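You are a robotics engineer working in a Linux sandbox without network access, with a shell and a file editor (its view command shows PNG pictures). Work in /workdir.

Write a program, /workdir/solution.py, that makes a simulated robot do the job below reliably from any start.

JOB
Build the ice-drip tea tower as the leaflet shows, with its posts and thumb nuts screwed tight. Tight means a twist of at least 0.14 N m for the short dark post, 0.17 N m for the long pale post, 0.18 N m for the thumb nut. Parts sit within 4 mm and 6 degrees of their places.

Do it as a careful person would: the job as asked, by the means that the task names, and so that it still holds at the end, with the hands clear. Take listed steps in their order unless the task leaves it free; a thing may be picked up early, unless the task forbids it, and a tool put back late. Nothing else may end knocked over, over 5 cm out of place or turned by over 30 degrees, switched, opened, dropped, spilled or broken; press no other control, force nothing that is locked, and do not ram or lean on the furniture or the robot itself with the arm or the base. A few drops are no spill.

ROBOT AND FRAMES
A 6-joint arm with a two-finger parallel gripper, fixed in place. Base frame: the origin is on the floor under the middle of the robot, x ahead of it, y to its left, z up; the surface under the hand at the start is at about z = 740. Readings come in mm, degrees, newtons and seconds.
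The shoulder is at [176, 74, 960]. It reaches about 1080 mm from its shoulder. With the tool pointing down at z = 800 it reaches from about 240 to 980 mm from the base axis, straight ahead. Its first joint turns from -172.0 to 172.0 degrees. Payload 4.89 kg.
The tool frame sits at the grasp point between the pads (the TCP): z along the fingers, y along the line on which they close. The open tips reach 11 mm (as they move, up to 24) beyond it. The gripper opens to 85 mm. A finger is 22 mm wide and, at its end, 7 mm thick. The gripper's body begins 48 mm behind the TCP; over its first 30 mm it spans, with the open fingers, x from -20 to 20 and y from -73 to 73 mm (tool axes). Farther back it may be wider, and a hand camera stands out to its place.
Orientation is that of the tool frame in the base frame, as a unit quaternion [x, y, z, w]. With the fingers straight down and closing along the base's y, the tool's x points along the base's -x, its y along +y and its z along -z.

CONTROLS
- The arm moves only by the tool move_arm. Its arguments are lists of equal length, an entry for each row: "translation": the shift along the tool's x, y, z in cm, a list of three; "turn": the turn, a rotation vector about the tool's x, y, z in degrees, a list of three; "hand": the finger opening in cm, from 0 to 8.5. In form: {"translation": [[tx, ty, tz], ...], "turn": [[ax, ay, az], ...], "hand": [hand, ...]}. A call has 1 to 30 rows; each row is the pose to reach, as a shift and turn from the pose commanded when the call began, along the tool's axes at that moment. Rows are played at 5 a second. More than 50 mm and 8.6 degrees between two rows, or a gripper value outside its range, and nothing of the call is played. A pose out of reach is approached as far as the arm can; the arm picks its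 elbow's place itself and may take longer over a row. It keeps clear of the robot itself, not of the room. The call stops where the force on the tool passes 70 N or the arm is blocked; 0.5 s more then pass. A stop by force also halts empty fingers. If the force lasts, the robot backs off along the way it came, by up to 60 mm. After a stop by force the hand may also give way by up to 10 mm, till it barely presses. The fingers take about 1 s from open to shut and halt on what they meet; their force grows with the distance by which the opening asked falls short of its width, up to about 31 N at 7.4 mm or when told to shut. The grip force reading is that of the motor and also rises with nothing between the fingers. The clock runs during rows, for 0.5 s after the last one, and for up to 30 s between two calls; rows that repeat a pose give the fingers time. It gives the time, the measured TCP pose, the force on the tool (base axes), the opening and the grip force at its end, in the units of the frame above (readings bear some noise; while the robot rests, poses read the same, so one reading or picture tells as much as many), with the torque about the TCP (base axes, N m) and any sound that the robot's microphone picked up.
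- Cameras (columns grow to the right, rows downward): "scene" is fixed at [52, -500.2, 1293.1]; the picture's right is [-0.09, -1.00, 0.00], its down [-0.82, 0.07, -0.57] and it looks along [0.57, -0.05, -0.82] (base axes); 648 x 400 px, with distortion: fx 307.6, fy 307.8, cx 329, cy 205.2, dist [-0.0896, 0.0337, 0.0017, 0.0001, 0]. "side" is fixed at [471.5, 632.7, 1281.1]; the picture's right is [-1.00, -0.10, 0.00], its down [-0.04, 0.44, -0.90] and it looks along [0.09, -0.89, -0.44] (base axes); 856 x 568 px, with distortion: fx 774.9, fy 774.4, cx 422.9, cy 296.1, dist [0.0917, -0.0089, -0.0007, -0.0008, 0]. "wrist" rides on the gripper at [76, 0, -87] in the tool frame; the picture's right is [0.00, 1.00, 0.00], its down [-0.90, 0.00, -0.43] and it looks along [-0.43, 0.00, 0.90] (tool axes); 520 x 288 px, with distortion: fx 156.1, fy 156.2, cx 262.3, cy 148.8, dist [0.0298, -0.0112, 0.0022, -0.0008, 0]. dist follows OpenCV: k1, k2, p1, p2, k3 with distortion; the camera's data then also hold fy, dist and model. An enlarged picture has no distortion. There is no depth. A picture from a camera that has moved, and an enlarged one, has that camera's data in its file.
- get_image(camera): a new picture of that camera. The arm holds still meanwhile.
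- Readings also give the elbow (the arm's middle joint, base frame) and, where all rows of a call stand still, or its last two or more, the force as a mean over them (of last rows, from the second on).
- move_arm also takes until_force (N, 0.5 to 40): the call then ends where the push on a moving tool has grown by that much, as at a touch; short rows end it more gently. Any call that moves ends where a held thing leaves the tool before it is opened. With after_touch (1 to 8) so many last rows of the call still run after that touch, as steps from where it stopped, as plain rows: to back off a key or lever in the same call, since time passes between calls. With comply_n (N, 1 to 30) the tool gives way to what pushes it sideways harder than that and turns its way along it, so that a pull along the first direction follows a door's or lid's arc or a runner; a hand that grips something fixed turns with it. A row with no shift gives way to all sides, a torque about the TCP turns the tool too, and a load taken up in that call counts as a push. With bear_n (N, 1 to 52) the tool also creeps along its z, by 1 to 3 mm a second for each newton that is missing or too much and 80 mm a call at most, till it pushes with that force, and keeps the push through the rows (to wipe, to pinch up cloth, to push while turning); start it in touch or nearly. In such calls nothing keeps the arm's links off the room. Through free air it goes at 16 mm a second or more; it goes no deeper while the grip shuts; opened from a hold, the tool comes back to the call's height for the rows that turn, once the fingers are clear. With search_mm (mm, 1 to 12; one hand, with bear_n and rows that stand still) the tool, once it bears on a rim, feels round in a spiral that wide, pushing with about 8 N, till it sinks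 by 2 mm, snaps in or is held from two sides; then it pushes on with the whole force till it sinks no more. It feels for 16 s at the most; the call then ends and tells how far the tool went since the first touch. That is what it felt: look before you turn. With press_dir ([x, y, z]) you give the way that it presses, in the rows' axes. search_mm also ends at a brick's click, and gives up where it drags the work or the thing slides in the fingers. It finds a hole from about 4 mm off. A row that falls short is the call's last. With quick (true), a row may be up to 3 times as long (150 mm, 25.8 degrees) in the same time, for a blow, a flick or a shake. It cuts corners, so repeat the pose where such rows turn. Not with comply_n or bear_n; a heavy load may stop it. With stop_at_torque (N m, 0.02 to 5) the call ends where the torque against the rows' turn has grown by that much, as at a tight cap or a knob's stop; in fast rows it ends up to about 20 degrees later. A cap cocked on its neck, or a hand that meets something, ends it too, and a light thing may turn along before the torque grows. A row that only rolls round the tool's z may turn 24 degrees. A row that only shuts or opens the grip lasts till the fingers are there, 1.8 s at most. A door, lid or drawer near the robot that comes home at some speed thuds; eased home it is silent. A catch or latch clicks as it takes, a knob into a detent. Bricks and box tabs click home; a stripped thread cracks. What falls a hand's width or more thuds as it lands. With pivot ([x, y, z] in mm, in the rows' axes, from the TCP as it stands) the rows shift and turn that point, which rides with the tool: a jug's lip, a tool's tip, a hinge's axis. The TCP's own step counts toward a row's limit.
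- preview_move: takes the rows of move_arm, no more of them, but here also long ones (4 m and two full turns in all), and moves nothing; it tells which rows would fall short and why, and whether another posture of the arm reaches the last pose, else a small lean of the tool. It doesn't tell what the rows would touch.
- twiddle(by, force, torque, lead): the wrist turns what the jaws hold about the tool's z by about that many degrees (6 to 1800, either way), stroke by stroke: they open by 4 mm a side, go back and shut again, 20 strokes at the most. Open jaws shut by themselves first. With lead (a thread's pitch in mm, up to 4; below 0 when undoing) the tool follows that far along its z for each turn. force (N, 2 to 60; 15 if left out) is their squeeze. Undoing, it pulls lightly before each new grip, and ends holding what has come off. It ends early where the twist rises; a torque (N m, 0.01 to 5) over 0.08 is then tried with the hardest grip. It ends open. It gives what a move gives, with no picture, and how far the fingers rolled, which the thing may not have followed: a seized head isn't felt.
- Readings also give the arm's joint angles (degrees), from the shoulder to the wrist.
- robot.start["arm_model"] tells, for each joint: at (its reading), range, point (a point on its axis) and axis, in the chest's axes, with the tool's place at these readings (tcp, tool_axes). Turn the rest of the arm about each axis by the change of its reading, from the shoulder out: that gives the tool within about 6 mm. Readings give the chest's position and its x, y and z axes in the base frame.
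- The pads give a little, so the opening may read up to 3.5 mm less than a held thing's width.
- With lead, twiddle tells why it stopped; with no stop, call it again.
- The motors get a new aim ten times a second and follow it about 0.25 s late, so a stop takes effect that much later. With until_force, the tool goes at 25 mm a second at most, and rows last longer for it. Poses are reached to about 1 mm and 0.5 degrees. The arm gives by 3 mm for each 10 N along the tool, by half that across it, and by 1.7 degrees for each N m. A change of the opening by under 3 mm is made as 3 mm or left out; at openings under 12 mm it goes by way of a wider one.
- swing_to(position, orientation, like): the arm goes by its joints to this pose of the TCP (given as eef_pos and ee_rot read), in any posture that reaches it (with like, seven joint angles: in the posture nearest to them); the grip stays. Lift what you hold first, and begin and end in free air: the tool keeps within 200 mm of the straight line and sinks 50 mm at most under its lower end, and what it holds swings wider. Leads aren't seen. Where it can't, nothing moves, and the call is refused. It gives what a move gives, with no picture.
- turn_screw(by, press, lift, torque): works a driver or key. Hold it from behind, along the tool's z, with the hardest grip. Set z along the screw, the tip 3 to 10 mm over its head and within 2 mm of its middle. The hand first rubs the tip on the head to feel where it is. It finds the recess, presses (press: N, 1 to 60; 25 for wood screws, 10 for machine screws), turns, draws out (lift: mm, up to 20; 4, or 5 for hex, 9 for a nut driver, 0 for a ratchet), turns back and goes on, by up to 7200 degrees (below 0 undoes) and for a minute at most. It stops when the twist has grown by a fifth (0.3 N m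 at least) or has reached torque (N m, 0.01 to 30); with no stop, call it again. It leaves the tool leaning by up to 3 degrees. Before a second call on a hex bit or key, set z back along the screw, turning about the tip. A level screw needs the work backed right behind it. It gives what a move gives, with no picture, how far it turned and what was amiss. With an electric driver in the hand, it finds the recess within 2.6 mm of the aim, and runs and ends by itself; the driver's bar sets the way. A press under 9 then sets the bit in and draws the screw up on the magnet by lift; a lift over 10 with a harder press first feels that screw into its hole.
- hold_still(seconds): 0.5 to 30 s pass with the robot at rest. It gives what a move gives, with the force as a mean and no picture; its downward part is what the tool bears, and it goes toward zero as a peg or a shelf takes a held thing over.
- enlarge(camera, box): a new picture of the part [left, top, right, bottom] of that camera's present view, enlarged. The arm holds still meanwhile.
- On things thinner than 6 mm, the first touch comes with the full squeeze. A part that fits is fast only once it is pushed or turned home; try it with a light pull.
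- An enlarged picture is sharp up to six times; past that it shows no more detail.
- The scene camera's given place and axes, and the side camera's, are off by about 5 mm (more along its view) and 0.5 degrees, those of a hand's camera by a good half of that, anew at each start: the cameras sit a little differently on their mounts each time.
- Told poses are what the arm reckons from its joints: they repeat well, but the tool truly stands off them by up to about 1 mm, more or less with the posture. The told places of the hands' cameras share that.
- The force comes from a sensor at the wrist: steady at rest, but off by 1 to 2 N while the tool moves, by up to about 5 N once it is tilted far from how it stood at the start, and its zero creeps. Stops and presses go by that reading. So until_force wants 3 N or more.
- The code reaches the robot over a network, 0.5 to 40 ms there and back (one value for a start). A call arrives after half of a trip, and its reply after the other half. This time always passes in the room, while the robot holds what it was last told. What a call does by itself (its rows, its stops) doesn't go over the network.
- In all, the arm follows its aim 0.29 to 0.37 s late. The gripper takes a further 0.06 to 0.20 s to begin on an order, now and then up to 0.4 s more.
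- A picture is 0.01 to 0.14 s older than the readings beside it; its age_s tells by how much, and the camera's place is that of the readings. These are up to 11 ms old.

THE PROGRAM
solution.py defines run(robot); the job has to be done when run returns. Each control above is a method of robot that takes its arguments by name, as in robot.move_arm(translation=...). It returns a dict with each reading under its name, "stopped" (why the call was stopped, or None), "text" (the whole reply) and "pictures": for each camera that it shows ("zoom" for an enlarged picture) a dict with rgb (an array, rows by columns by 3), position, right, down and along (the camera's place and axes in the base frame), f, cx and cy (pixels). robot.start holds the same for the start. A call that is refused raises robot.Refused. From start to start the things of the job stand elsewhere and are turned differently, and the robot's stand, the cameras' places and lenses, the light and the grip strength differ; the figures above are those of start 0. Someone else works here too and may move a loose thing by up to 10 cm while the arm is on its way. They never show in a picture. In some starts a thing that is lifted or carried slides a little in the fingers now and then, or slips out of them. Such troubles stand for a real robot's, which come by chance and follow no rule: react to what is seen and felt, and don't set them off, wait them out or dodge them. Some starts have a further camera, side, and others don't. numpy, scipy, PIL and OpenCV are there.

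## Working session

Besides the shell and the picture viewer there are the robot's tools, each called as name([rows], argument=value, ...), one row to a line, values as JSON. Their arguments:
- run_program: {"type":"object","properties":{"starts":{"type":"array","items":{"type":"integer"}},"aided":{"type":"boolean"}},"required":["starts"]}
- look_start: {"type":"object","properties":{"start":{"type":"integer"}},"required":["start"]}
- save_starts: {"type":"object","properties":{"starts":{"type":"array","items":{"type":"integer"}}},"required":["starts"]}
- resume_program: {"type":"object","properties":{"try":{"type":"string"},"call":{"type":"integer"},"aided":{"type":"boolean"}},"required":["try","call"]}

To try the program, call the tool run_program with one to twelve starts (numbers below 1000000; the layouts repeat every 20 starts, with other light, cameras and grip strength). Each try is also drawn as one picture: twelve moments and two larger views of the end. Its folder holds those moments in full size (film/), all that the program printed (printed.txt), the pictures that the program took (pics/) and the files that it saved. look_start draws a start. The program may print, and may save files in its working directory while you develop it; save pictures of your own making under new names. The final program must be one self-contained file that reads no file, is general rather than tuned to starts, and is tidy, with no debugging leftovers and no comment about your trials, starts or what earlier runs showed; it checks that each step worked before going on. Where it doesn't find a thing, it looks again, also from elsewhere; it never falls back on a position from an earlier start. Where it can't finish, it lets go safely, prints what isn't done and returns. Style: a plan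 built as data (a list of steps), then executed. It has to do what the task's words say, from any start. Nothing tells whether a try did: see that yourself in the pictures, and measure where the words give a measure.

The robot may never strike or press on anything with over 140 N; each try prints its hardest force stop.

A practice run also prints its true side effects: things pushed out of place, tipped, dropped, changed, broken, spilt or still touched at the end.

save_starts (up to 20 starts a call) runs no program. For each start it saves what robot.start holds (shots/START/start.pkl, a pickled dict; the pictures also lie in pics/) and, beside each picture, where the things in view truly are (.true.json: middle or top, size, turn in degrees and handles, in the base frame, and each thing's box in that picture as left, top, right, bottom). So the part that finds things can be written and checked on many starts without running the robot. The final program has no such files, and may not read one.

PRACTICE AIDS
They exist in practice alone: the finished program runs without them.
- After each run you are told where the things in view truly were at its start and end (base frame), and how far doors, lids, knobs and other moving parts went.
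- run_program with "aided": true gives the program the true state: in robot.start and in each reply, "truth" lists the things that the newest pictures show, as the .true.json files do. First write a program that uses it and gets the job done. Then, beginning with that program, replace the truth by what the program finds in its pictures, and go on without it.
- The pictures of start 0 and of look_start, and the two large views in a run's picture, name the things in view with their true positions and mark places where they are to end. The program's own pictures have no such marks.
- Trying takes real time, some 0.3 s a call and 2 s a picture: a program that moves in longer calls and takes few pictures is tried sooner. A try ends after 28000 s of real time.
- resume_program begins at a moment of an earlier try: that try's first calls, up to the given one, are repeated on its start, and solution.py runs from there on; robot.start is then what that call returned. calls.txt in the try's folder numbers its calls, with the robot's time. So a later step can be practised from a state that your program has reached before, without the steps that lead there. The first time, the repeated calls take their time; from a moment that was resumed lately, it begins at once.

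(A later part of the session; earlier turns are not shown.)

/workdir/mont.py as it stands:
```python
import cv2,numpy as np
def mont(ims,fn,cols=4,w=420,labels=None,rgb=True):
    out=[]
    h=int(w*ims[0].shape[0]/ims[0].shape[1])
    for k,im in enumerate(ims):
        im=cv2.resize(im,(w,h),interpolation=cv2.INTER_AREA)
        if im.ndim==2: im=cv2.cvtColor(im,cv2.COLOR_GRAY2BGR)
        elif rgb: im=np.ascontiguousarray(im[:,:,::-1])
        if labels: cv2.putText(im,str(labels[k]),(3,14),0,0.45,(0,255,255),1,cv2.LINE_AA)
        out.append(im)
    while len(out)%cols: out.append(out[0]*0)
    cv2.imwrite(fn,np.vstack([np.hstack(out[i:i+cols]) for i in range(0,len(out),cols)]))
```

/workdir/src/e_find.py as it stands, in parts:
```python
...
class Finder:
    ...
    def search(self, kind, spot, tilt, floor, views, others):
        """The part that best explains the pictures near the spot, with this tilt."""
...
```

```bash
cd /workdir; cat lg.sh; cat x4.py; for s in 43 62; do echo == $s; cut -c1-220 runs/019_start$s/log.txt | sed -n '20,140p'; done
```

```text
#!/bin/bash
# lg.sh RUN : only the noteworthy lines
python3 - "$@" <<'P'
import sys,re
for run in sys.argv[1:]:
    print('==',run);step=''
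    for l in open(f'/workdir/runs/{run}/log.txt'):
        s=re.sub(r' +',' ',re.sub(r'^\[ *(\d+)\.\d (c\d+) p\d+\] +',r'\1 \2 ',l.rstrip()))
        if m:=re.search(r'> put (.*)',l): step=m[1].strip();continue
        nums=lambda t:[abs(float(x)) for x in t.split()]
        show=any(k in l for k in ('TROUBLE','SHORT','INJECT','> recover','> centre','> find_again','locate ','Error','File ','search_mm','left the tool',' False','thud','crack','blocked'))
        if (m:=re.search(r'TRUE d\[(.*?)\]',l)) and max(nums(m[1]))>2.2: show=True
        if m:=re.search(r'change \[(.*?)\] \[(.*?)\] sup (\S+)',l): show|=max(nums(m[1]))>2 or max(nums(m[2]))>2 or float(m[3])<0.5
        if m:=re.search(r'base moved \[(.*?)\] (\S+)',l): show|=max(nums(m[1]))>5
        if m:=re.search(r'member \S+ [a-z ]+ (\S+) on base',l): show|=float(m[1])<0.55
        if m:=re.search(r'confirm.* s(0\.\d+)>',l): show|=float(m[1])<0.42
        if m:=re.search(r'< choose.*lean(-?\d+) skew(\d+)',l): show|=int(m[2])>14 and 'dark' not in step
        if 'twiddle' in l: show='stopped' in l and 'torque asked' not in l or "-1800" in l
        if show:
            s=re.sub(r"\{'bear_n.*?\} ",'SEARCH ',s).replace('it sank and bears again, or is held from two sides','sank')
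            print(f'{step[:12]}:',s[:190])
P

def _run(robot):
    import re
    seed = int(re.search(r'start(\d+)', os.getcwd())[1])
    b = Builder(robot); b.begin()
    names = [['ring', 'nut', 'needle', 'beaker'], ['plate', 'basket', 'ice funnel', 'lid'], ['lid', 'leaf funnel', 'nut', 'ring'], ['basket', 'needle', 'plate', 'ice funnel']][seed % 4]
    for name in names:
        try:
            part = min(b.room.named(name), key=lambda p: abs(flat_distance(p.middle, b.kin.origin) - 600))
            step = Step(name, name, 'base', 130, 10); b.snags = []
            for _ in range(2):
                tilts = (100,) if name == 'needle' else (180,) if part.fallen else (112,) if name in ('ring', 'plate', 'lid') else (90,)
                for tilt, spot, turned in itertools.product(tilts, b.free_spots(part), (180, 0, 90, 270)):
                    place = resting(part.kind, spot, b.azimuth(spot) + turned, tilt, TABLE + (20 if 99 < tilt < 170 else 2))
                    g, c = b.carrying(b.grasps(part), place)
                    if g is not None: break
                if g is None or not b.take(g): print(name, 'cannot be upset'); break
                b.move(shifted(b.arm.aim, Z * 34), 12)
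                b.travel(b.placing(part, b.hold, place, b.width)[0]); b.let_go(); LOG('!! INJECT upset', name)
                b.part = part; b.find_again(part); part = b.room.things[-1]
                if part.tilt > 160 or name == 'needle': break
            b.part = part; t0 = b.part.tilt; t = _S['t']
            rest = [p for p in b.room.named(name) if p is not b.part]
            for i, p in enumerate(rest): b.built[f'x{i}'] = p
            b.fetch(step); b.watch_load()
            print(name, f'fell to tilt {t0:.0f}; righted in {_S["t"]-t:.0f} s', true_of(b.held))
            b.park(b.standing_places(b.held))
            for i, p in enumerate(rest): del b.built[f'x{i}']
        except Trouble as e:
            print(name, 'TROUBLE', e); b.built = {'base': b.built['base']}
            try: b.free_hand()
            except Trouble: pass
== 43
[  73.6 c47 p22]      <pale post [618.2  62.9 796.5] tilt0 s0.70>
[  73.6 c47 p22]      <pale post [558.7 -10.8 796.5] tilt0 s0.67>
[  73.6 c47 p22]      <nut [ 349.  -279.8  748.5] tilt0 s0.81>
[  73.6 c47 p22]      <nut [ 549.7 -218.4  748.5] tilt0 s0.81>
[  73.6 c47 p22]      <beaker [ 230.  -255.8  773. ] tilt0 s0.54>
[  73.6 c47 p22]      <basket [ 396.1 -106.8  758. ] tilt0 s0.80>
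[  73.6 c47 p22]      <leaf funnel [ 449.8 -562.3  776. ] tilt0 s0.79>
[  73.6 c47 p22]      <needle [ 285.7 -605.3  796. ] tilt0 s0.64>
[  73.6 c47 p22]      <ice funnel [ 408.7 -389.5  786. ] tilt0 s0.51>
[  73.6 c47 p22] < survey <base [ 559.  -373.7  756.5] tilt0 s0.55> cpu18.1
[  73.6 c47 p22] > take <grasp basket yaw327 lean-54 skew54 open69 along0>
[  81.0 c49 p23]    confirm view23 True <basket [ 396.5 -107.5  758. ] tilt0 s0.89> moved [ 0.4 -0.7  0. ] 0.0 TRUE d[0.5 1.5 0. ] tilt0
[  82.5 c51 p24]    confirm view24 True <basket [ 396.6 -107.2  758. ] tilt0 s0.86> moved [0.1 0.3 0. ] 0.0 TRUE d[0.4 1.2 0. ] tilt0
[  84.4 c52 p24]    . move 6 hand 69.0 {'until_force': 5}   [ 412.1 -116.9  778.1] F [ 1.6 -2.6  2. ] op 69.1 0.0 
[  84.4 c53 p25]    confirm view25 True <basket [ 396.5 -107.4  758. ] tilt0 s0.87> moved [-0.1 -0.1  0. ] 0.0 TRUE d[0.5 1.4 0. ] tilt0
[  86.8 c54 p25]    . move 1 hand 40.0    [ 412.2 -116.9  778.2] F [ 1.4 -2.7  1.9] op 48.8 41.3 
[  86.8 c54 p25] < take True 
[  94.1 c57 p25]   . move 1 hand 51.0    [681.  174.3 785.1] F [-1.   0.1 -0.3] op 51.1 0.1 
[  95.2 c58 p25]   . move 1 hand 61.0    [681.  174.3 785.1] F [-0.8  0.  -0.2] op 61.2 0.0 
[  95.2 c58 p25] !! INJECT upset basket
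[  95.2 c58 p25] > find_again <basket [699.9 180.7 766.6] tilt90 s0.87>
[  96.8 c59 p25]  > look_for <<run_path>.Kind object at 0x7f3728553a10> [699.85 180.68 766.6 ] (T[717.2 185.5 766.6]) 170
[ 102.9 c63 p27]     locate basket (view26,view27) <basket [700.7 180.1 761.4] tilt79 s0.53> TRUE d[-0.7  0.9  0.6] tilt78
[ 102.9 c63 p27]  < look_for True cpu3.3
[ 102.9 c63 p27] < find_again None cpu3.3
[ 102.9 c63 p27] > choose basket
[ 102.9 c63 p27] < choose (<grasp basket yaw16 lean24 skew55 open69 along0>,T[700. 180. 740.]) 
[ 102.9 c63 p27] > take <grasp basket yaw16 lean24 skew55 open69 along0>
[ 118.0 c65 p28]    confirm view28 True <basket [700.5 180.3 761.4] tilt79 s0.73> moved [-0.2  0.2  0. ] 0.0 TRUE d[-0.5  0.7  0.6] tilt78
[ 119.3 c67 p29]    confirm view29 True <basket [701.2 180.2 761.4] tilt79 s0.68> moved [ 0.7 -0.1  0. ] -0.1 TRUE d[-1.2  0.8  0.6] tilt78
[ 122.3 c68 p29]    . move 11 hand 69.0 {'until_force': 5}   [681.  174.2 770.3] F [-1.3 -0.4 -0.5] op 69.1 0.1 
[ 122.3 c69 p30]    confirm view30 True <basket [701.2 180.5 761.4] tilt79 s0.60> moved [0.1 0.4 0. ] 3.5 TRUE d[-1.2  0.5  0.6] tilt78
[ 124.5 c70 p30]    . move 1 hand 40.0    [681.1 174.1 770.6] F [-1.6  0.  -0.4] op 48.0 41.7 
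[ 124.5 c70 p30] < take True 
[ 125.7 c71 p30] > park (T[700. 180. 740.],T[700. 180. 740.],T[760. 260. 740.],T[800. 160. 740.],T[720.  80. 740.],T[880.  80. 740.])
[ 127.3 c72 p30]    . move 17 hand 40.0  stopped in row 5: the held thing left the tool  [734.8 176.6 909.5] F [-0.5 -0.3 -0.7] op 40.4 0.2 
[ 127.3 c72 p30]  !! TROUBLE the arm was stopped (stopped in row 5: the held thing left the tool; the commanded pose is now the measured one)
[ 128.6 c73 p30]   . move 1 hand 52.4    [734.7 176.6 909.5] F [-0.4 -0.1 -0.6] op 52.4 0.1 
[ 129.5 c74 p30] > take <grasp needle yaw275 lean36 skew36 open40 along0>
[ 138.3 c77 p31]    confirm view31 True <needle [ 286.5 -605.6  796. ] tilt1 s0.70> moved [ 0.8 -0.2  0. ] 0.0 TRUE d[ 0.5  1.6 -0. ] tilt2
[ 139.3 c79 p32]    confirm view32 True <needle [ 286.7 -605.3  796. ] tilt2 s0.69> moved [0.2 0.2 0. ] 0.0 TRUE d[ 0.3  1.3 -0. ] tilt2
[ 141.2 c80 p32]    . move 6 hand 40.0 {'until_force': 5}   [ 284.7 -591.3  858.1] F [0.9 1.2 1.3] op 40.4 0.0 
[ 141.2 c81 p33]    confirm view33 True <needle [ 286.5 -605.8  796. ] tilt2 s0.79> moved [-0.2 -0.5  0. ] 0.0 TRUE d[ 0.5  1.8 -0. ] tilt2
[ 143.6 c83 p33]    . move 1 hand 11.0    [ 284.5 -592.7  857.7] F [0.4 1.7 1.5] op 19.9 33.8 
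[ 143.6 c83 p33] < take True 
[ 152.4 c87 p33]   . move 1 hand 22.0    [ 143.1 -718.6  782.4] F [ 3.1 -2.1  3.2] op 22.3 0.1 
[ 153.5 c88 p33]   . move 1 hand 32.0    [ 143.1 -718.6  782.4] F [ 3.  -1.9  3.1] op 32.4 0.1 
[ 153.5 c88 p33] !! INJECT upset needle
[ 153.5 c88 p33] > find_again <needle [  80.1 -720.4  779.4] tilt100 s0.79>
[ 155.1 c89 p33]  > look_for <<run_path>.Kind object at 0x7f372859ce20> [  80.12 -720.42  779.4 ] (T[  29.9 -721.9  788.4]) 170
[ 163.4 c93 p35]     locate needle (view34,view35) None 
[ 163.4 c93 p35]  < look_for False cpu3.1
[ 163.4 c93 p35]  > scan_table
[ 199.3 c126 p51]  < scan_table (view36,view37,view38,view39,view40,view41) cpu2.2
[ 199.3 c126 p51]  > look_for <<run_path>.Kind object at 0x7f372859ce20> [ 786.43 -567.06  796.01] (T[ 786.7 -566.9  745. ]) 100
[ 209.8 c131 p53]     locate needle (view52,view53) <needle [ 751.2 -523.4  767.4] tilt67 s0.51> 
[ 209.8 c131 p53]  < look_for True cpu3.2
[ 209.8 c131 p53] < find_again None cpu8.9
[ 209.8 c131 p53] > choose needle
[ 209.8 c131 p53]  !! TROUBLE the hand finds no way to take a needle
[ 214.6 c133 p53] > take <grasp plate yaw-17 lean45 skew45 open64 along0>
[ 232.0 c135 p54]    confirm view54 True <plate [ 295.9 -453.4  748. ] tilt0 s0.80> moved [-0.8  0.8  0. ] 0.0 TRUE d[ 1.1 -0.6  0. ] tilt0
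[ 233.6 c137 p55]    confirm view55 True <plate [ 295.8 -453.8  748. ] tilt0 s0.71> moved [-0.1 -0.4  0. ] 0.0 TRUE d[ 1.2 -0.2  0. ] tilt0
[ 235.3 c138 p55]    . move 5 hand 64.0 {'until_force': 5}   [ 279.4 -448.6  766.6] F [-1.   1.   0.3] op 64.3 0.0 
[ 235.3 c139 p56]    confirm view56 True <plate [ 296.1 -454.1  748. ] tilt0 s0.81> moved [ 0.3 -0.3  0. ] 0.0 TRUE d[0.9 0.1 0. ] tilt0
[ 238.4 c141 p56]    . move 1 hand 35.0    [ 279.4 -448.6  766.7] F [-0.9  0.9  0.2] op 43.2 41.7 
[ 238.4 c141 p56] < take True 
[ 246.3 c145 p56]   . move 1 hand 46.0    [  44.  -482.7  794.1] F [ 2.5 -2.3  2.9] op 45.6 0.1 
[ 247.5 c146 p56]   . move 1 hand 56.0    [  44.  -482.7  794.1] F [ 2.6 -2.   2.9] op 56.9 0.1 
[ 247.5 c146 p56] !! INJECT upset plate
[ 247.5 c146 p56] > find_again <plate [  20.2 -480.7  784.7] tilt112 s0.81>
[ 249.0 c147 p56]  > look_for <<run_path>.Kind object at 0x7f3728540dd0> [  20.2  -480.74  784.71] (T[  12.8 -480.1  787.7]) 170
[ 249.0 c147 p56]  < look_for False 
[ 249.0 c147 p56]  > scan_table
[ 285.3 c181 p72]  < scan_table (view57,view58,view59,view60,view61,view62) cpu2.3
[ 285.3 c181 p72] > take <grasp plate yaw113 lean45 skew45 open64 along0>
[ 296.4 c184 p73]    confirm view73 True <plate [  -1.8 -483.   748. ] tilt0 s0.84> moved [ 0.2 -0.5  0. ] 0.0 TRUE d[ 0.8 -0.   0. ] tilt0
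[ 298.0 c186 p74]    confirm view74 True <plate [  -1.6 -482.5  748. ] tilt0 s0.77> moved [0.2 0.5 0. ] 0.0 TRUE d[ 0.6 -0.5  0. ] tilt0
[ 299.7 c187 p74]    . move 5 hand 64.0 {'until_force': 5}   [   4.8 -499.4  766.6] F [-0.6 -2.3  0.4] op 64.3 0.1 
[ 299.7 c188 p75]    confirm view75 True <plate [  -2.  -480.8  748. ] tilt0 s0.48> moved [-0.4  1.7  0. ] 0.0 TRUE d[ 1.  -2.2  0. ] tilt0
[ 302.8 c190 p75]    . move 1 hand 35.0    [   4.4 -497.4  766.6] F [-0.3 -2.2  0.3] op 43.9 42.5 
[ 302.8 c190 p75] < take True 
[ 313.7 c194 p75]   . move 1 hand 46.0    [  24.1 -483.6  794.1] F [ 2.3 -2.1  3.3] op 46.0 0.0 
[ 314.8 c195 p75]   . move 1 hand 56.0    [  24.1 -483.6  794. ] F [ 1.9 -1.7  3.1] op 55.9 0.0 
[ 314.8 c195 p75] !! INJECT upset plate
[ 314.8 c195 p75] > find_again <plate [   0.3 -480.6  784.6] tilt112 s0.48>
[ 316.2 c196 p75]  > look_for <<run_path>.Kind object at 0x7f3728540dd0> [   0.34 -480.57  784.6 ] (T[  -7.  -479.7  787.6]) 170
[ 316.2 c196 p75]  < look_for False 
[ 316.2 c196 p75]  > scan_table
[ 352.7 c230 p91]  < scan_table (view76,view77,view78,view79,view80,view81) cpu2.4
[ 352.7 c230 p91]  > look_for <<run_path>.Kind object at 0x7f3728540dd0> [584.6  137.85 748.  ] (T[584.6 137.8 740. ]) 100
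[ 359.9 c234 p93]     locate plate (view92,view93) None 
[ 359.9 c234 p93]  < look_for False 
[ 359.9 c234 p93] < find_again None cpu3.3
[ 359.9 c234 p93] > choose plate
[ 359.9 c234 p93]  > scan_table
[ 397.3 c268 p109]  < scan_table (view94,view95,view96,view97,view98,view99) cpu2.4
[ 397.3 c268 p109]  > look_for <<run_path>.Kind object at 0x7f3728540dd0> [584.44 138.27 748.  ] (T[584.4 138.3 740. ]) 100
[ 405.2 c272 p111]     locate plate (view110,view111) None 
[ 405.2 c272 p111]  < look_for False 
[ 405.2 c272 p111]  !! TROUBLE no plate is to be seen
[ 407.4 c274 p111] > take <grasp ice funnel yaw162 lean54 skew54 open76 along0>
[ 417.2 c277 p112]    confirm view112 True <ice funnel [ 409.5 -389.7  786. ] tilt0 s0.63> moved [ 0.9 -0.2  0. ] 0.0 TRUE d[-0.5  0.7  0. ] tilt0
[ 418.4 c279 p113]    confirm view113 True <ice funnel [ 409.8 -389.6  786. ] tilt0 s0.62> moved [0.3 0.1 0. ] 0.0 TRUE d[-0.8  0.6  0. ] tilt0
[ 420.9 c280 p113]    . move 9 hand 76.0 {'until_force': 5}   [ 420.  -393.2  820.4] F [ 1.1 -1.5  1.7] op 76.0 0.2 
[ 420.9 c281 p114]    confirm view114 True <ice funnel [ 409.5 -389.4  786. ] tilt0 s0.51> moved [-0.3  0.2  0. ] 0.0 TRUE d[-0.5  0.4  0. ] tilt0
[ 422.5 c282 p114]    . move 1 hand 47.0    [ 420.  -393.2  820.6] F [ 1.2 -1.3  2.8] op 55.9 36.5 
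[ 422.5 c282 p114] < take True 
[ 429.9 c285 p114]   . move 1 hand 58.0    [ 281.9 -370.7  781.7] F [-0.9  2.1  0.9] op 58.3 0.0 
[ 431.2 c286 p114]   . move 1 hand 68.0    [ 281.9 -370.8  781.7] F [-0.3  2.3  0.6] op 68.8 0.0 
[ 431.2 c286 p114] !! INJECT upset ice funnel
[ 431.2 c286 p114] > find_again <ice funnel [ 299.8 -400.3  770.1] tilt90 s0.51>
[ 432.9 c287 p114]  > look_for <<run_path>.Kind object at 0x7f372853a6c0> [ 299.83 -400.26  770.12] (T[ 323.4 -439.7  769.9]) 170
[ 440.7 c291 p116]     locate ice funnel (view115,view116) <ice funnel [ 297.1 -398.7  766.4] tilt89 s0.52> TRUE d[ 1.9 -0.3  1.6] tilt90
[ 440.7 c291 p116]  < look_for True cpu3.2
[ 440.7 c291 p116] < find_again None cpu3.2
[ 440.7 c291 p116] > take <grasp ice funnel yaw119 lean24 skew113 open76 along0>
[ 451.9 c294 p117]    confirm view117 True <ice funnel [ 297.7 -397.   766.4] tilt89 s0.51> moved [0.6 1.7 0. ] -0.0 TRUE d[ 1.3 -2.   1.6] tilt90
[ 453.3 c296 p118]    confirm view118 True <ice funnel [ 298.1 -397.5  766.4] tilt89 s0.49> moved [ 0.4 -0.5  0. ] -0.2 TRUE d[ 0.9 -1.5  1.6] tilt90
[ 456.2 c297 p118]    . move 11 hand 76.0 {'until_force': 5}   [ 293.6 -390.3  772.8] F [-0.3 -1.  -0.3] op 76.3 0.2 
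[ 456.2 c298 p119]    confirm view119 True <ice funnel [ 297.1 -396.9  766.4] tilt89 s0.46> moved [-1.   0.6  0. ] -0.4 TRUE d[ 1.9 -2.1  1.6] tilt90
== 62
[  64.7 c44 p21]      <pale post [650.8 -92.8 796.5] tilt0 s0.67>
[  64.7 c44 p21]      <pale post [ 448.8 -168.3  796.5] tilt0 s0.67>
[  64.7 c44 p21]      <nut [ 537.7 -195.3  748.5] tilt0 s0.84>
[  64.7 c44 p21]      <nut [ 127.6 -515.5  748.5] tilt0 s0.83>
[  64.7 c44 p21]      <beaker [ 512.4 -685.8  773. ] tilt0 s0.49>
[  64.7 c44 p21]      <basket [ 243.4 -812.4  758. ] tilt0 s0.61>
[  64.7 c44 p21]      <leaf funnel [ 261.5 -461.5  776. ] tilt0 s0.80>
[  64.7 c44 p21]      <needle [ 297.6 -723.6  796. ] tilt1 s0.63>
[  64.7 c44 p21]      <ice funnel [ 355.2 -823.9  786. ] tilt0 s0.46>
[  64.7 c44 p21] < survey <base [ 425.4 -419.7  756.5] tilt0 s0.37> cpu14.8
[  64.7 c44 p21] > take <grasp lid yaw261 lean45 skew45 open76 along0>
[  77.3 c46 p22]    confirm view22 True <lid [ 131.9 -736.7  748.5] tilt0 s0.81> moved [-0.1  0.5  0. ] 0.0 TRUE d[-0.9 -0.3 -0.5] tilt0
[  78.9 c48 p23]    confirm view23 True <lid [ 132.1 -735.8  748.5] tilt0 s0.63> moved [0.2 0.9 0. ] 0.0 TRUE d[-1.1 -1.2 -0.5] tilt0
[  80.7 c49 p23]    . move 5 hand 76.0 {'until_force': 5}   [ 134.2 -721.7  764.5] F [-0.1 -1.8  1.4] op 76.3 0.0 
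[  80.7 c50 p24]    confirm view24 True <lid [ 132.1 -736.   748.5] tilt0 s0.74> moved [-0.  -0.2  0. ] 0.0 TRUE d[-1.1 -1.  -0.5] tilt0
[  82.9 c51 p24]    . move 1 hand 47.0    [ 134.2 -721.5  764.7] F [-0.4 -1.4  1.4] op 55.1 34.5 
[  82.9 c51 p24] < take True 
[  84.2 c52 p24] Traceback (most recent call last):
  File "solution.py", line 2042, in run
    try: _run(_Robot(robot))
         ~~~~^^^^^^^^^^^^^^^
  File "solution.py", line 2064, in _run
    b.travel(b.placing(part, b.hold, place, b.width)[0]); b.let_go(); LOG('!! INJECT upset', name)
    ~~~~~~~~^^^^^^^^^^^^^^^^^^^^^^^^^^^^^^^^^^^^^^^^^^^^
  File "solution.py", line 1194, in travel
    poses = self.route(target, self.arm.opening if opening is None else opening)
  File "solution.py", line 1166, in route
    first, last = self.lifted(self.arm.aim, *load), self.lifted(target, *load)
                                                    ~~~~~~~~~~~^^^^^^^^^^^^^^^
  File "solution.py", line 1161, in lifted
    return shifted(tool, Z * max(0.0, self.room.travel_rise(tool, opening, part, hold)))
                                      ~~~~~~~~~~~~~~~~~~~~~^^^^^^^^^^^^^^^^^^^^^^^^^^^
  File "solution.py", line 1078, in travel_rise
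    points, arm = apply(tool, points), self.arm_points(tool)
                  ~~~~~^^^^^^^^^^^^^^
  File "solution.py", line 45, in apply
    return np.asarray(points, float) @ t[:3, :3].T + t[:3, 3]
                                       ~^^^^^^^^
TypeError: 'NoneType' object is not subscriptable
```

```bash
cd /workdir; ls runs | tr '\n' ' '; echo; grep -H "left the tool" runs/01[1-4]_*/log.txt runs/019_*/log.txt | grep -v TROUBLE | cut -c1-230; echo; for r in runs/01[1-4]_*; do echo $r $(grep -c TROUBLE $r/log.txt) $(tail -2 $r/printed.txt | tr '\n' ' ' | cut -c1-150); done
```

```text
002_start0 003_start0 003_start15 003_start17 004_start0 005_start0 005_start12 005_start15 005_start6 006_start21 006_start23 006_start25 006_start26 006_start28 006_start30 006_start31 006_start32 006_start35 006_start36 006_start37 006_start39 007_start0 007_start21 007_start26 007_start39 008_start0 009_start0 009_start21 009_start26 009_start39 010_start0 011_start0 011_start21 011_start26 011_start39 012_start26 013_start52 013_start55 013_start56 013_start57 014_start42 014_start44 014_start47 014_start48 014_start49 014_start53 014_start54 014_start55 015_start39 015_start43 015_start45 015_start46 015_start50 015_start51 015_start54 015_start58 016_start43 017_start43 018_start43 018_start45 018_start60 018_start62 019_start43 019_start45 019_start60 019_start62 
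runs/011_start39/log.txt:[ 837.3 c330 p119]     . move 20 hand 45.0  stopped in row 4: the held thing left the tool  [ 686.1 -181.3  904.9] F [-0.1 -0.4 -0.4] op 44.7 0.0 
runs/011_start39/log.txt:<run_path>.Trouble: the arm was stopped (stopped in row 4: the held thing left the tool; the commanded pose is now the measured one)
runs/019_start43/log.txt:[ 127.3 c72 p30]    . move 17 hand 40.0  stopped in row 5: the held thing left the tool  [734.8 176.6 909.5] F [-0.5 -0.3 -0.7] op 40.4 0.2 
runs/019_start45/log.txt:[ 624.0 c407 p154]   . move 3 hand 47.0  stopped in row 3: the held thing left the tool  [ 125.3 -543.9  802.6] F [ 0.7 -0.3  0.2] op 46.8 0.1 
runs/019_start60/log.txt:[ 263.6 c172 p63]   . move 20 hand 11.0  stopped in row 20: the held thing left the tool  [  20.8 -689.2  887. ] F [-0.3  1.2 -3.3] op 11.1 0.0 

runs/011_start0 0 built 17 t 1321.3
runs/011_start21 0 built 17 t 1550.7
runs/011_start26 0 built 13 t 1335.4
runs/011_start39 0 built 10 t 837.3
runs/012_start26 0
runs/013_start52 0 The tower is built, its posts and nuts screwed tight. built 17 t 1436.4
runs/013_start55 5 Not done: first dark post, second dark post, beaker, lower shelf, first pale post, second pale post, lower ring, leaf funnel, basket, drip plate, uppe
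runs/013_start56 5 Not done: lid, needle built 15 t 1646.3
runs/013_start57 5 Not done: needle built 16 t 1770.0
runs/014_start42 1 The tower is built, its posts and nuts screwed tight. built 17 t 1440.5
runs/014_start44 0 The tower is built, its posts and nuts screwed tight. built 17 t 1535.4
runs/014_start47 0 The tower is built, its posts and nuts screwed tight. built 17 t 1411.9
runs/014_start48 0 The tower is built, its posts and nuts screwed tight. built 17 t 1406.8
runs/014_start49 0 The tower is built, its posts and nuts screwed tight. built 17 t 1426.2
runs/014_start53 0 The tower is built, its posts and nuts screwed tight. built 17 t 1394.4
runs/014_start54 5 Not done: first dark post, second dark post, beaker, lower shelf, first pale post, second pale post, lower ring, leaf funnel, basket, drip plate, uppe
runs/014_start55 0 The tower is built, its posts and nuts screwed tight. built 17 t 1410.5
```

```bash
cd /workdir; ls runs/019_start45 runs/011_start39; sed -n '395,410p' runs/019_start45/calls.txt | cut -c1-200; grep -n "c40[0-9] " runs/019_start45/log.txt | cut -c1-230; grep -n "c1[67][0-9] " runs/019_start60/log.txt | cut -c1-230
```

```text
runs/011_start39:
calls.txt
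film
film.png
log.txt
pics
printed.txt
solution.py
start.pkl
state_128.pkl
state_149.pkl
state_174.pkl
state_201.pkl
state_229.pkl
state_251.pkl
state_273.pkl
state_297.pkl
state_319.pkl
state_44.pkl
state_85.pkl
views

runs/019_start45:
calls.txt
film
film.png
log.txt
pics
printed.txt
solution.py
start.pkl
views
395 608.4 s move_arm
396 611.5 s move_arm
397 611.5 s enlarge
398 614.9 s move_arm
399 614.9 s enlarge
400 617.8 s move_arm
401 617.8 s enlarge
402 619.3 s move_arm
403 619.3 s enlarge
404 620.8 s move_arm
405 620.8 s enlarge
406 622.8 s move_arm
407 624.0 s move_arm
408 625.0 s move_arm
409 626.5 s move_arm
216:[ 617.8 c401 p152]    confirm view152 True <lid [ 125.2 -543.7  748.5] tilt0 s0.84> moved [ 0.1 -0.6  0. ] 0.0 TRUE d[-0.2  0.7 -0.5] tilt0
217:[ 619.3 c403 p153]    confirm view153 True <lid [ 125.1 -543.3  748.5] tilt0 s0.84> moved [-0.1  0.4  0. ] 0.0 TRUE d[-0.1  0.3 -0.5] tilt0
218:[ 620.8 c404 p153]    . move 4 hand 76.0 {'until_force': 5}   [ 125.5 -543.7  768.3] F [ 0.5 -0.2  0.9] op 76.5 0.0 
219:[ 620.8 c405 p154]    confirm view154 True <lid [ 125.  -543.6  748.5] tilt0 s0.82> moved [-0.1 -0.3  0. ] 0.0 TRUE d[-0.   0.6 -0.5] tilt0
220:[ 622.8 c406 p154]    . move 1 hand 47.0    [ 125.5 -543.7  768.5] F [0.3 0.1 1.3] op 55.5 20.6 
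221:[ 622.8 c406 p154] < take True 
222:[ 624.0 c407 p154]   . move 3 hand 47.0  stopped in row 3: the held thing left the tool  [ 125.3 -543.9  802.6] F [ 0.7 -0.3  0.2] op 46.8 0.1 
223:[ 624.0 c407 p154] !! TROUBLE the arm was stopped (stopped in row 3: the held thing left the tool; the commanded pose is now the measured one)
224:[ 625.0 c408 p154]   . move 1 hand 58.8    [ 125.4 -543.9  802.5] F [ 0.1 -0.3  0.5] op 59.1 0.0 
113:[ 241.8 c160 p60]    . move 1 hand 30.0    [799.9 160.  767.8] F [0.  0.4 0.3] op 30.5 0.1 
114:[ 243.1 c161 p60]    . move 1 hand 40.0    [799.9 160.  767.8] F [0.  0.7 0.4] op 40.5 0.1 
115:[ 244.7 c162 p60] > take <grasp needle yaw275 lean45 skew45 open40 along0>
116:[ 253.6 c165 p61]    confirm view61 True <needle [ 322.8 -710.7  796. ] tilt1 s0.67> moved [ 0.6 -0.  -0. ] 0.0 TRUE d[0.2 0.7 0. ] tilt2
117:[ 254.5 c167 p62]    confirm view62 True <needle [ 323.  -711.1  796. ] tilt2 s0.72> moved [ 0.3 -0.4 -0. ] 0.0 TRUE d[-0.   1.1  0. ] tilt2
118:[ 256.4 c168 p62]    . move 6 hand 40.0 {'until_force': 5}   [ 320.3 -696.1  856.2] F [ 1.5 -2.   0.1] op 40.0 0.1 
119:[ 256.4 c169 p63]    confirm view63 True <needle [ 323.1 -711.1  796. ] tilt2 s0.73> moved [ 0.1  0.  -0. ] -0.0 TRUE d[-0.1  1.1  0. ] tilt2
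120:[ 257.9 c170 p63]    . move 1 hand 11.0    [ 320.3 -696.   856.1] F [ 1.6 -2.1 -0.1] op 20.0 15.0 
121:[ 257.9 c170 p63] < take True 
122:[ 263.6 c172 p63]   . move 20 hand 11.0  stopped in row 20: the held thing left the tool  [  20.8 -689.2  887. ] F [-0.3  1.2 -3.3] op 11.1 0.0 
123:[ 263.6 c172 p63] !! TROUBLE the arm was stopped (stopped in row 20: the held thing left the tool; the commanded pose is now the measured one)
124:[ 265.2 c173 p63]   . move 1 hand 23.1    [  20.8 -689.3  886.9] F [ 0.   1.1 -3.8] op 23.2 0.0 
125:[ 266.1 c174 p63] > take <grasp beaker yaw259 lean-54 skew54 open76 along0>
126:[ 270.7 c176 p64]    confirm view64 True <beaker [ 231.2 -487.9  773. ] tilt0 s0.62> moved [ 0.2 -1.7  0. ] 0.0 TRUE d[-0.2  0.9  0. ] tilt0
127:[ 271.8 c178 p65]    confirm view65 True <beaker [ 231.1 -488.   773. ] tilt0 s0.71> moved [-0.1 -0.2  0. ] 0.0 TRUE d[-0.1  1.   0. ] tilt0
128:[ 274.4 c179 p65]    . move 9 hand 76.0 {'until_force': 5}   [ 229.7 -499.3  793.3] F [-2.7  3.5 -3.6] op 75.9 0.2 
```

```bash
cd /workdir; grep -H "left the tool" runs/015_*/log.txt runs/018_*/log.txt runs/009_*/log.txt runs/008_*/log.txt| grep -v TROUBLE | cut -c1-230; echo; for r in runs/011_* runs/013_* runs/014_* runs/015_* runs/019_*; do echo $r $(grep -E "\. move 1 hand" $r/log.txt | awk '{print $NF}' | sort -n | tail -1) $(grep -c "< take True" $r/log.txt) slides: $(python3 - $r <<'P'
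import re,sys
n=0
for l in open(sys.argv[1]+'/log.txt'):
    m=re.search(r'change \[(.*?)\] \[(.*?)\] sup',l)
    if m and (max(abs(float(x)) for x in m[1].split())>1.8 or max(abs(float(x)) for x in m[2].split())>2): n+=1
print(n)
P
); done
```

```text
runs/015_start46/log.txt:[ 419.3 c156 p52]    . move 3 hand 47.0  stopped in row 3: the held thing left the tool  [ 167.6 -796.8  836.5] F [ 1.1 -0.5 -1.2] op 46.7 0.0 
runs/015_start46/log.txt:[ 589.2 c264 p84]     . move 10 hand 16.0  stopped in row 4: the held thing left the tool  [ 662.8 -217.5  961.6] F [ 1.1 -0.7 -1. ] op 15.9 0.0 
runs/015_start46/log.txt:[1374.0 c543 p168]     . move 16 hand 19.0  stopped in row 7: the held thing left the tool  [ 516.6 -338.1  986.3] F [ 0.4 -0.4 -1.4] op 18.9 0.0 
runs/015_start51/log.txt:[ 512.9 c233 p75]    . move 3 hand 16.0  stopped in row 3: the held thing left the tool  [715.1  77.2 858.9] F [ 0.1  0.1 -0.4] op 16.1 0.1 

runs/011_start0 30.6 19 slides: 0
runs/011_start21 38.6 21 slides: 0
runs/011_start26 44.6 16 slides: 0
runs/011_start39 38.7 13 slides: 0
runs/013_start52 26.9 20 slides: 0
runs/013_start55 0.1 0 slides: 0
runs/013_start56 30.8 19 slides: 0
runs/013_start57 34.2 22 slides: 0
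runs/014_start42 31.6 19 slides: 0
runs/014_start44 23.0 21 slides: 0
runs/014_start47 38.2 20 slides: 0
runs/014_start48 41.3 19 slides: 0
runs/014_start49 26.9 21 slides: 0
runs/014_start53 36.6 19 slides: 2
runs/014_start54 0.2 0 slides: 0
runs/014_start55 31.8 21 slides: 0
runs/015_start39 38.4 20 slides: 2
runs/015_start43 42.7 4 slides: 0
runs/015_start45 0 slides: 0
runs/015_start46 37.7 23 slides: 0
runs/015_start50 33.7 13 slides: 1
runs/015_start51 32.1 26 slides: 3
runs/015_start54 40.5 19 slides: 0
runs/015_start58 38.6 17 slides: 0
runs/019_start43 42.5 9 slides: 1
runs/019_start45 21.1 11 slides: 1
runs/019_start60 19.8 9 slides: 0
runs/019_start62 34.5 1 slides: 0grep: runs/008_*/log.txt: No such file or directory
```

```bash
cd /workdir; cat sh.py; cat dev.py; python3 sh.py 019_start43 34 35 52 53
```

```text
from dev import *
a=sys.argv[2:];ov='-n' not in a;a=[x for x in a if x!='-n'];cols=2 if len(a)<=6 else 3
show(sys.argv[1],[int(x) for x in a],cols=cols,w=1600//cols,overlay=ov)
import pickle,glob,sys,time,json,os
from mont import mont
for f in sorted(glob.glob('/workdir/src/[a-y]_*.py')): exec(compile(open(f).read(),f,'exec'))
np.set_printoptions(precision=2,suppress=True,linewidth=170)
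NAMES={'tower base':'base','glass beaker':'beaker','tower shelf':'shelf','seat ring':'ring','leaf funnel':'leaf funnel','leaf basket':'basket','drip plate':'plate','ice funnel':'ice funnel','funnel lid':'lid','valve needle':'needle','short dark post':'dark post','long pale post':'pale post','thumb nut':'nut'}
def draw(view,items,zoom=1,crop=None):
    im=(255*np.clip(view.rgb/255*1.3,0,1)).astype(np.uint8)
    im=cv2.resize(im,None,fx=zoom,fy=zoom,interpolation=cv2.INTER_CUBIC)
    for sh,T in items:
        p,uv,n=view.outline(sh,T)
        for q in uv[view.inside(uv,0)]:
            q=(q+0.5)*zoom-0.5
            cv2.circle(im,(int(q[0]*16),int(q[1]*16)),10,(0,255,0),-1,cv2.LINE_AA,4)
    if crop:
        c=(view.project(crop[0])+0.5)*zoom;r=crop[1]*view.scale(crop[0])*zoom
        im=cv2.getRectSubPix(im,(int(2*r),int(2*r)),tuple(map(float,c)))
    return im
def tpose(t):
    n=NAMES[t['name']]
    return n,pose([*t['centre'][:2],t['foot_top_z'][0]],turn(Z*t['yaw']))
def loadview(run,n):
    d=pickle.load(open(f'/workdir/runs/{run}/views/{n:03d}.pkl','rb'));st=d['state'];T=d['told']
    pic=dict(rgb=cv2.imdecode(d['rgb'],1),position=T[:3,3],right=T[:3,0],down=T[:3,1],along=T[:3,2],f=d['f'],cx=d['centre'][0],cy=d['centre'][1])
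    v=View(pic,st['mount'],d['covers']);v.raw=pic['rgb'];v.st=st;v.tool=st['tool']
    v.things=[Thing(KINDS[n],p,s) for n,p,s in st['things']]
    v.held=None if st['held'] is None else v.things[st['held']]
    if v.held: v.held.place=st['tool']@st['hold']
    return v
def show(run,ns,fn='v/a.png',cols=2,w=800,overlay=True,gain=1.5):
    ims=[]
    for n in ns:
        v=loadview(run,n);z=2
        im=cv2.resize((255*np.clip(v.raw/255*gain,0,1)**0.85).astype(np.uint8),None,fx=z,fy=z,interpolation=cv2.INTER_CUBIC)
        for t in v.things if overlay else ():
            if apply(inverse(v.pose),t.middle)[2]<20: continue
            p,uv,_=v.outline(t.shape,t.place,[s for o in v.things if o is not t for s in o.solids])
            for q in uv[v.inside(uv,0)]:
                q=(q+0.5)*z-0.5;cv2.circle(im,(int(q[0]*16),int(q[1]*16)),20,(0,255,0),-1,cv2.LINE_AA,4)
        ims.append(im)
    mont(ims,fn,cols=cols,w=w,labels=list(ns))
```

View /workdir/v/a.png

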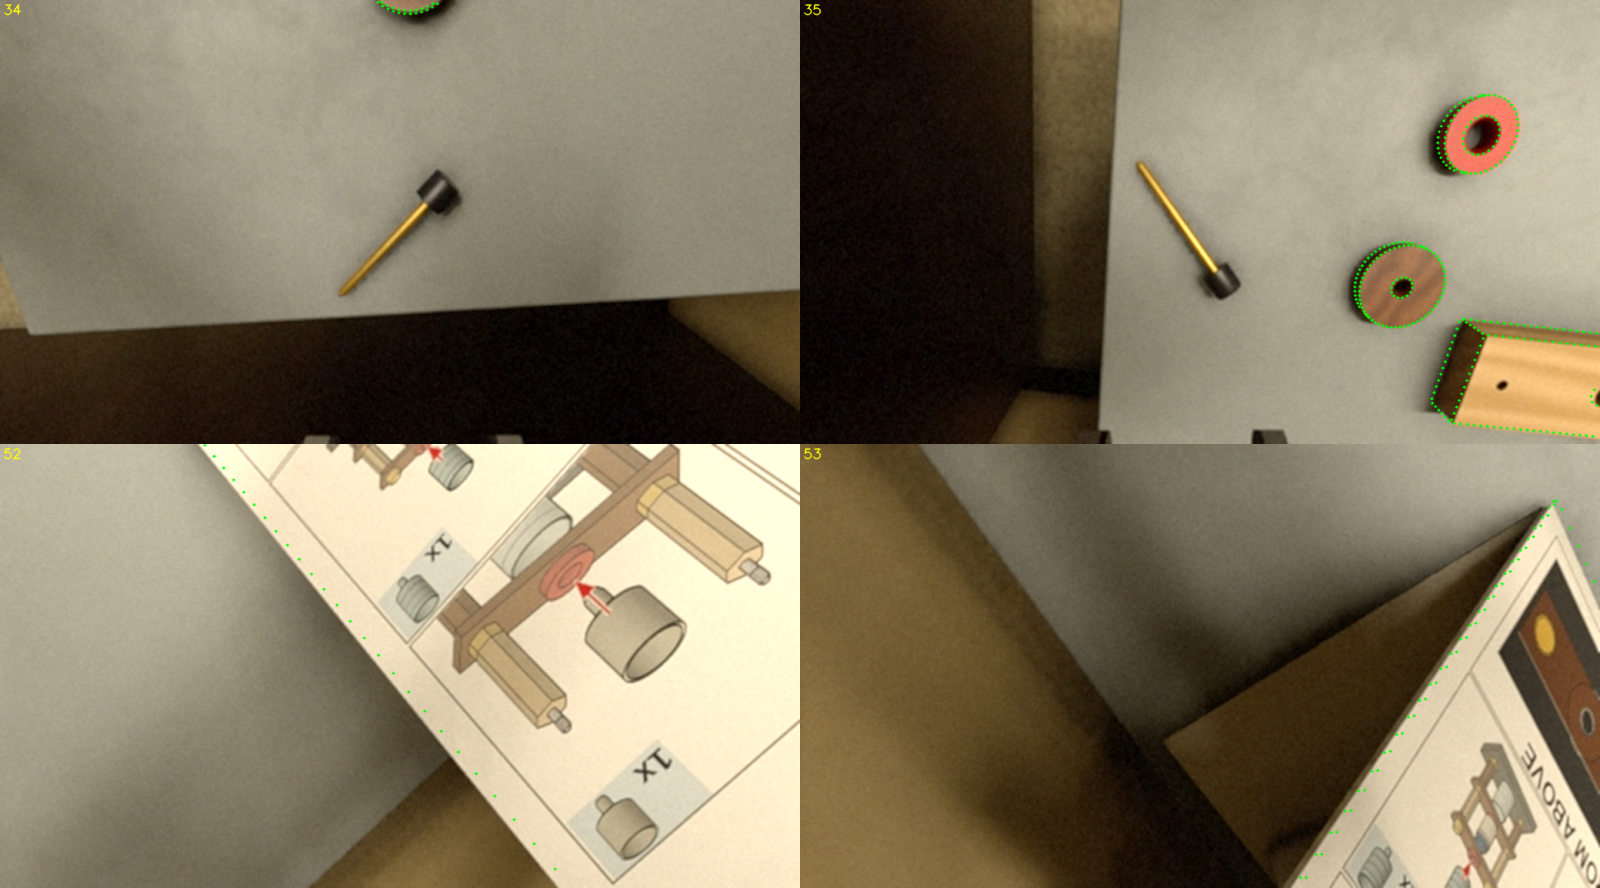

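```bash
cd /workdir; cat ed.py; cat all5.sh; cat t5.py; cat t22.py | head -40; cat t23.py | head -40
```

```text
import glob
def _p(p): return p if '/' in p or p.endswith('.py') else glob.glob(f'/workdir/src/{p}*')[0]
def sub(p,a,b,count=1):
    p=_p(p); s=open(p).read(); assert a in s,(p,a); open(p,'w').write(s.replace(a,b,count))
def between(p,a,b,new):
    p=_p(p); s=open(p).read(); i=s.index(a); j=s.index(b,i) if b else len(s); open(p,'w').write(s[:i]+new+s[j:])
(python3 t5.py runs/006_start{21,23,25,26,30,31,32}/data.pkl > /tmp/o1 2>&1 &  python3 t5.py runs/006_start{35,36,37,39}/data.pkl runs/005_start{0,6,12,15}/data.pkl > /tmp/o2 2>&1; wait); cat /tmp/o1 /tmp/o2
from dev import *
for f in sys.argv[1:]:
    d=pickle.load(open(f,'rb'));mount=np.eye(4)
    views=[View(x['pic'],mount) for x in d['shots']]
    sv=[v for v,x in zip(views,d['shots']) if x['tag']=='survey']
    t0=time.time()
    g=table_chroma(np.vstack([v.rgb for v in sv]))
    table=table_top(sum(table_votes(v,g) for v in sv))
    F=Finder(g,table);things=[]
    F.inventory(sv,things,[KINDS['base']],0.3)
    things[0].place=calibrate(mount,[(things[0].shape,things[0].place)],views)[0]
    F.inventory(views,things,KINDS.values(),0.45)
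    n1=len(things)
    dbt=F.inventory(views,things,KINDS.values(),0.3)
    out=[]
    for n,k in KINDS.items():
        got=[t for t in things if t.kind is k]
        tr=[t for t in d['truth'] if NAMES[t['name']]==n]
        err=max([min([flat_distance(t['centre'],o.middle) for o in got]+[999]) for t in tr]+[0])
        out.append(n[:7].replace(' ','')+':'+','.join(f'{t.score:.2f}'[1:] for t in got)+('' if len(got)==k.count else ' MISSING')+(f' ERR{err:.1f}' if err>3 else ''))
    print(f[5:-9],round(time.time()-t0),n1,' '.join(out),[(t.name,round(t.score,2)) for t in dbt],flush=True)
    pickle.dump([(t.name,t.place,t.score) for t in things],open(f.replace('data.pkl','things.pkl'),'wb'))
    mont([draw(v,[(t.shape,t.place) for t in things],2) for v in sv[-11:-2]],'v/a_%s.png'%f[9:-9],cols=3,w=600)
# offline test of locate_tower / inspect / watch_load on recorded views
from dev import *
import re,dev
from multiprocessing import Pool
class R: pass
def builder(run,v):
    r=R();r.start=pickle.load(open(f'runs/{run}/start.pkl','rb'));b=Builder(r)
    b.room.things+=v.things;b.built={k:v.things[i] for k,i in v.st['built'].items()}
    b.finder=Finder(v.st['grey'],np.ones(GRID.shape[:2],bool));b.arm.tool=v.tool;return b
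def jobs(run):
    out=[]
    for l in open(f'runs/{run}/log.txt'):
        if m:=re.search(r'> put (.*)',l): step=m[1].strip()
        if m:=re.search(r'tower \((.*?)\)',l): out.append((run,step,[int(x) for x in re.findall(r'\d+',m[1])]))
    return out
def tru(v,name,p):
    c=[t for t in v.st['truth'] if t['name'].endswith(name) and np.linalg.norm(t['centre']-p)<25]
    return (c[0]['centre']-p).round(1) if c else None
def one(a):
    run,label,ns=a;step=[s for s in PLAN if s.label==label][0]
    vs=[loadview(run,n) for n in ns];v=vs[-1];b=builder(run,v);base=b.built['base'];p0=base.place.copy()
    sup=[];_s=support
    def spy(*a): r=_s(*a);sup.append(r);return r
    dev.support=spy;t0=time.process_time()
    if len(ns)==1:
        ok=b.locate_tower(step,vs,0.3);txt=''
    else:
        part=b.built.pop(label);b.tower_views=lambda s:vs;b.close_views=lambda *a:vs
        try: b.inspect(step,part);ok=True
        except Trouble as e: ok=str(e)
        txt=f'part {max(s[0] for s in sup[2:-3]):.2f} free {max(s[0] for s in sup[-3:]):.2f} true {tru(v,part.name,part.middle)}'
    dev.support=_s
    return f"{run[4:]} {label:16s} {ns} {ok} {sup[0][0]:.2f}/{sup[0][1]} {sup[min(1,len(sup)-1)][0]:.2f} moved{(base.place-p0)[:2,3].round(1)} true{tru(v,'base',base.middle)} {txt} {time.process_time()-t0:.1f}s"
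if __name__=='__main__':
    J=[j for r in sys.argv[1:] for j in jobs(r)]
    with Pool(2) as P:
        for t in P.map(one,J): print(t)
from dev import *
import re
rng=np.random.default_rng(0)
for run in sys.argv[1:]:
    run=os.path.basename(run.rstrip('/'))
    vs=[];n=1
    while True:
        v=loadview(run,n)
        if not np.allclose(v.mount,np.eye(4)): break
        vs.append(v);n+=1
    st=v.st; bias=st['bias']; grey=st['grey']
    truth=[t for t in (pickle.load(open(f'runs/{run}/start.pkl','rb')).get('truth') or []) if t['name']=='tower base']
    close=[v for v in vs if v.st['things']]; scan=[v for v in vs if not v.st['things']]
    told=[v.told.copy() for v in vs]
    F=Finder(grey,table_top(sum(table_votes(v,grey) for v in scan)))
    for k in range(4):
        extra=pose(rng.normal(0,3.5,3),turn(rng.normal(0,0.35,3))) if k else np.eye(4)
        mount=np.eye(4)
        for v,T in zip(vs,told): v.mount=mount; v.told=shifted(T,-bias)@extra
        t0=time.time()
        things=[];F.inventory(scan,things,[KINDS['base']],0.3)
        if not things: print(run,k,'no base');continue
        base=things[0]
        views=F.best_views(base.middle,scan)+close
        seeming=[F.settle(base.kind,F.sweep(base.kind,base.place,[v],27,3)[0],[v],[]).place for v in views]
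        place=calibrate(mount,base.shape,base.place,views,seeming)
        M=extra@mount
        print(run,k,'ex',extra[:3,3].round(0),f's{base.score:.2f}','mount',M[:3,3].round(1),turn_vector(M).round(2),'sup',[round(support(base.shape,place,[v])[0],2) for v in close],'err',(place[:2,3]-truth[0]['centre'][:2]).round(1) if truth else '',f'{time.time()-t0:.1f}s')
```

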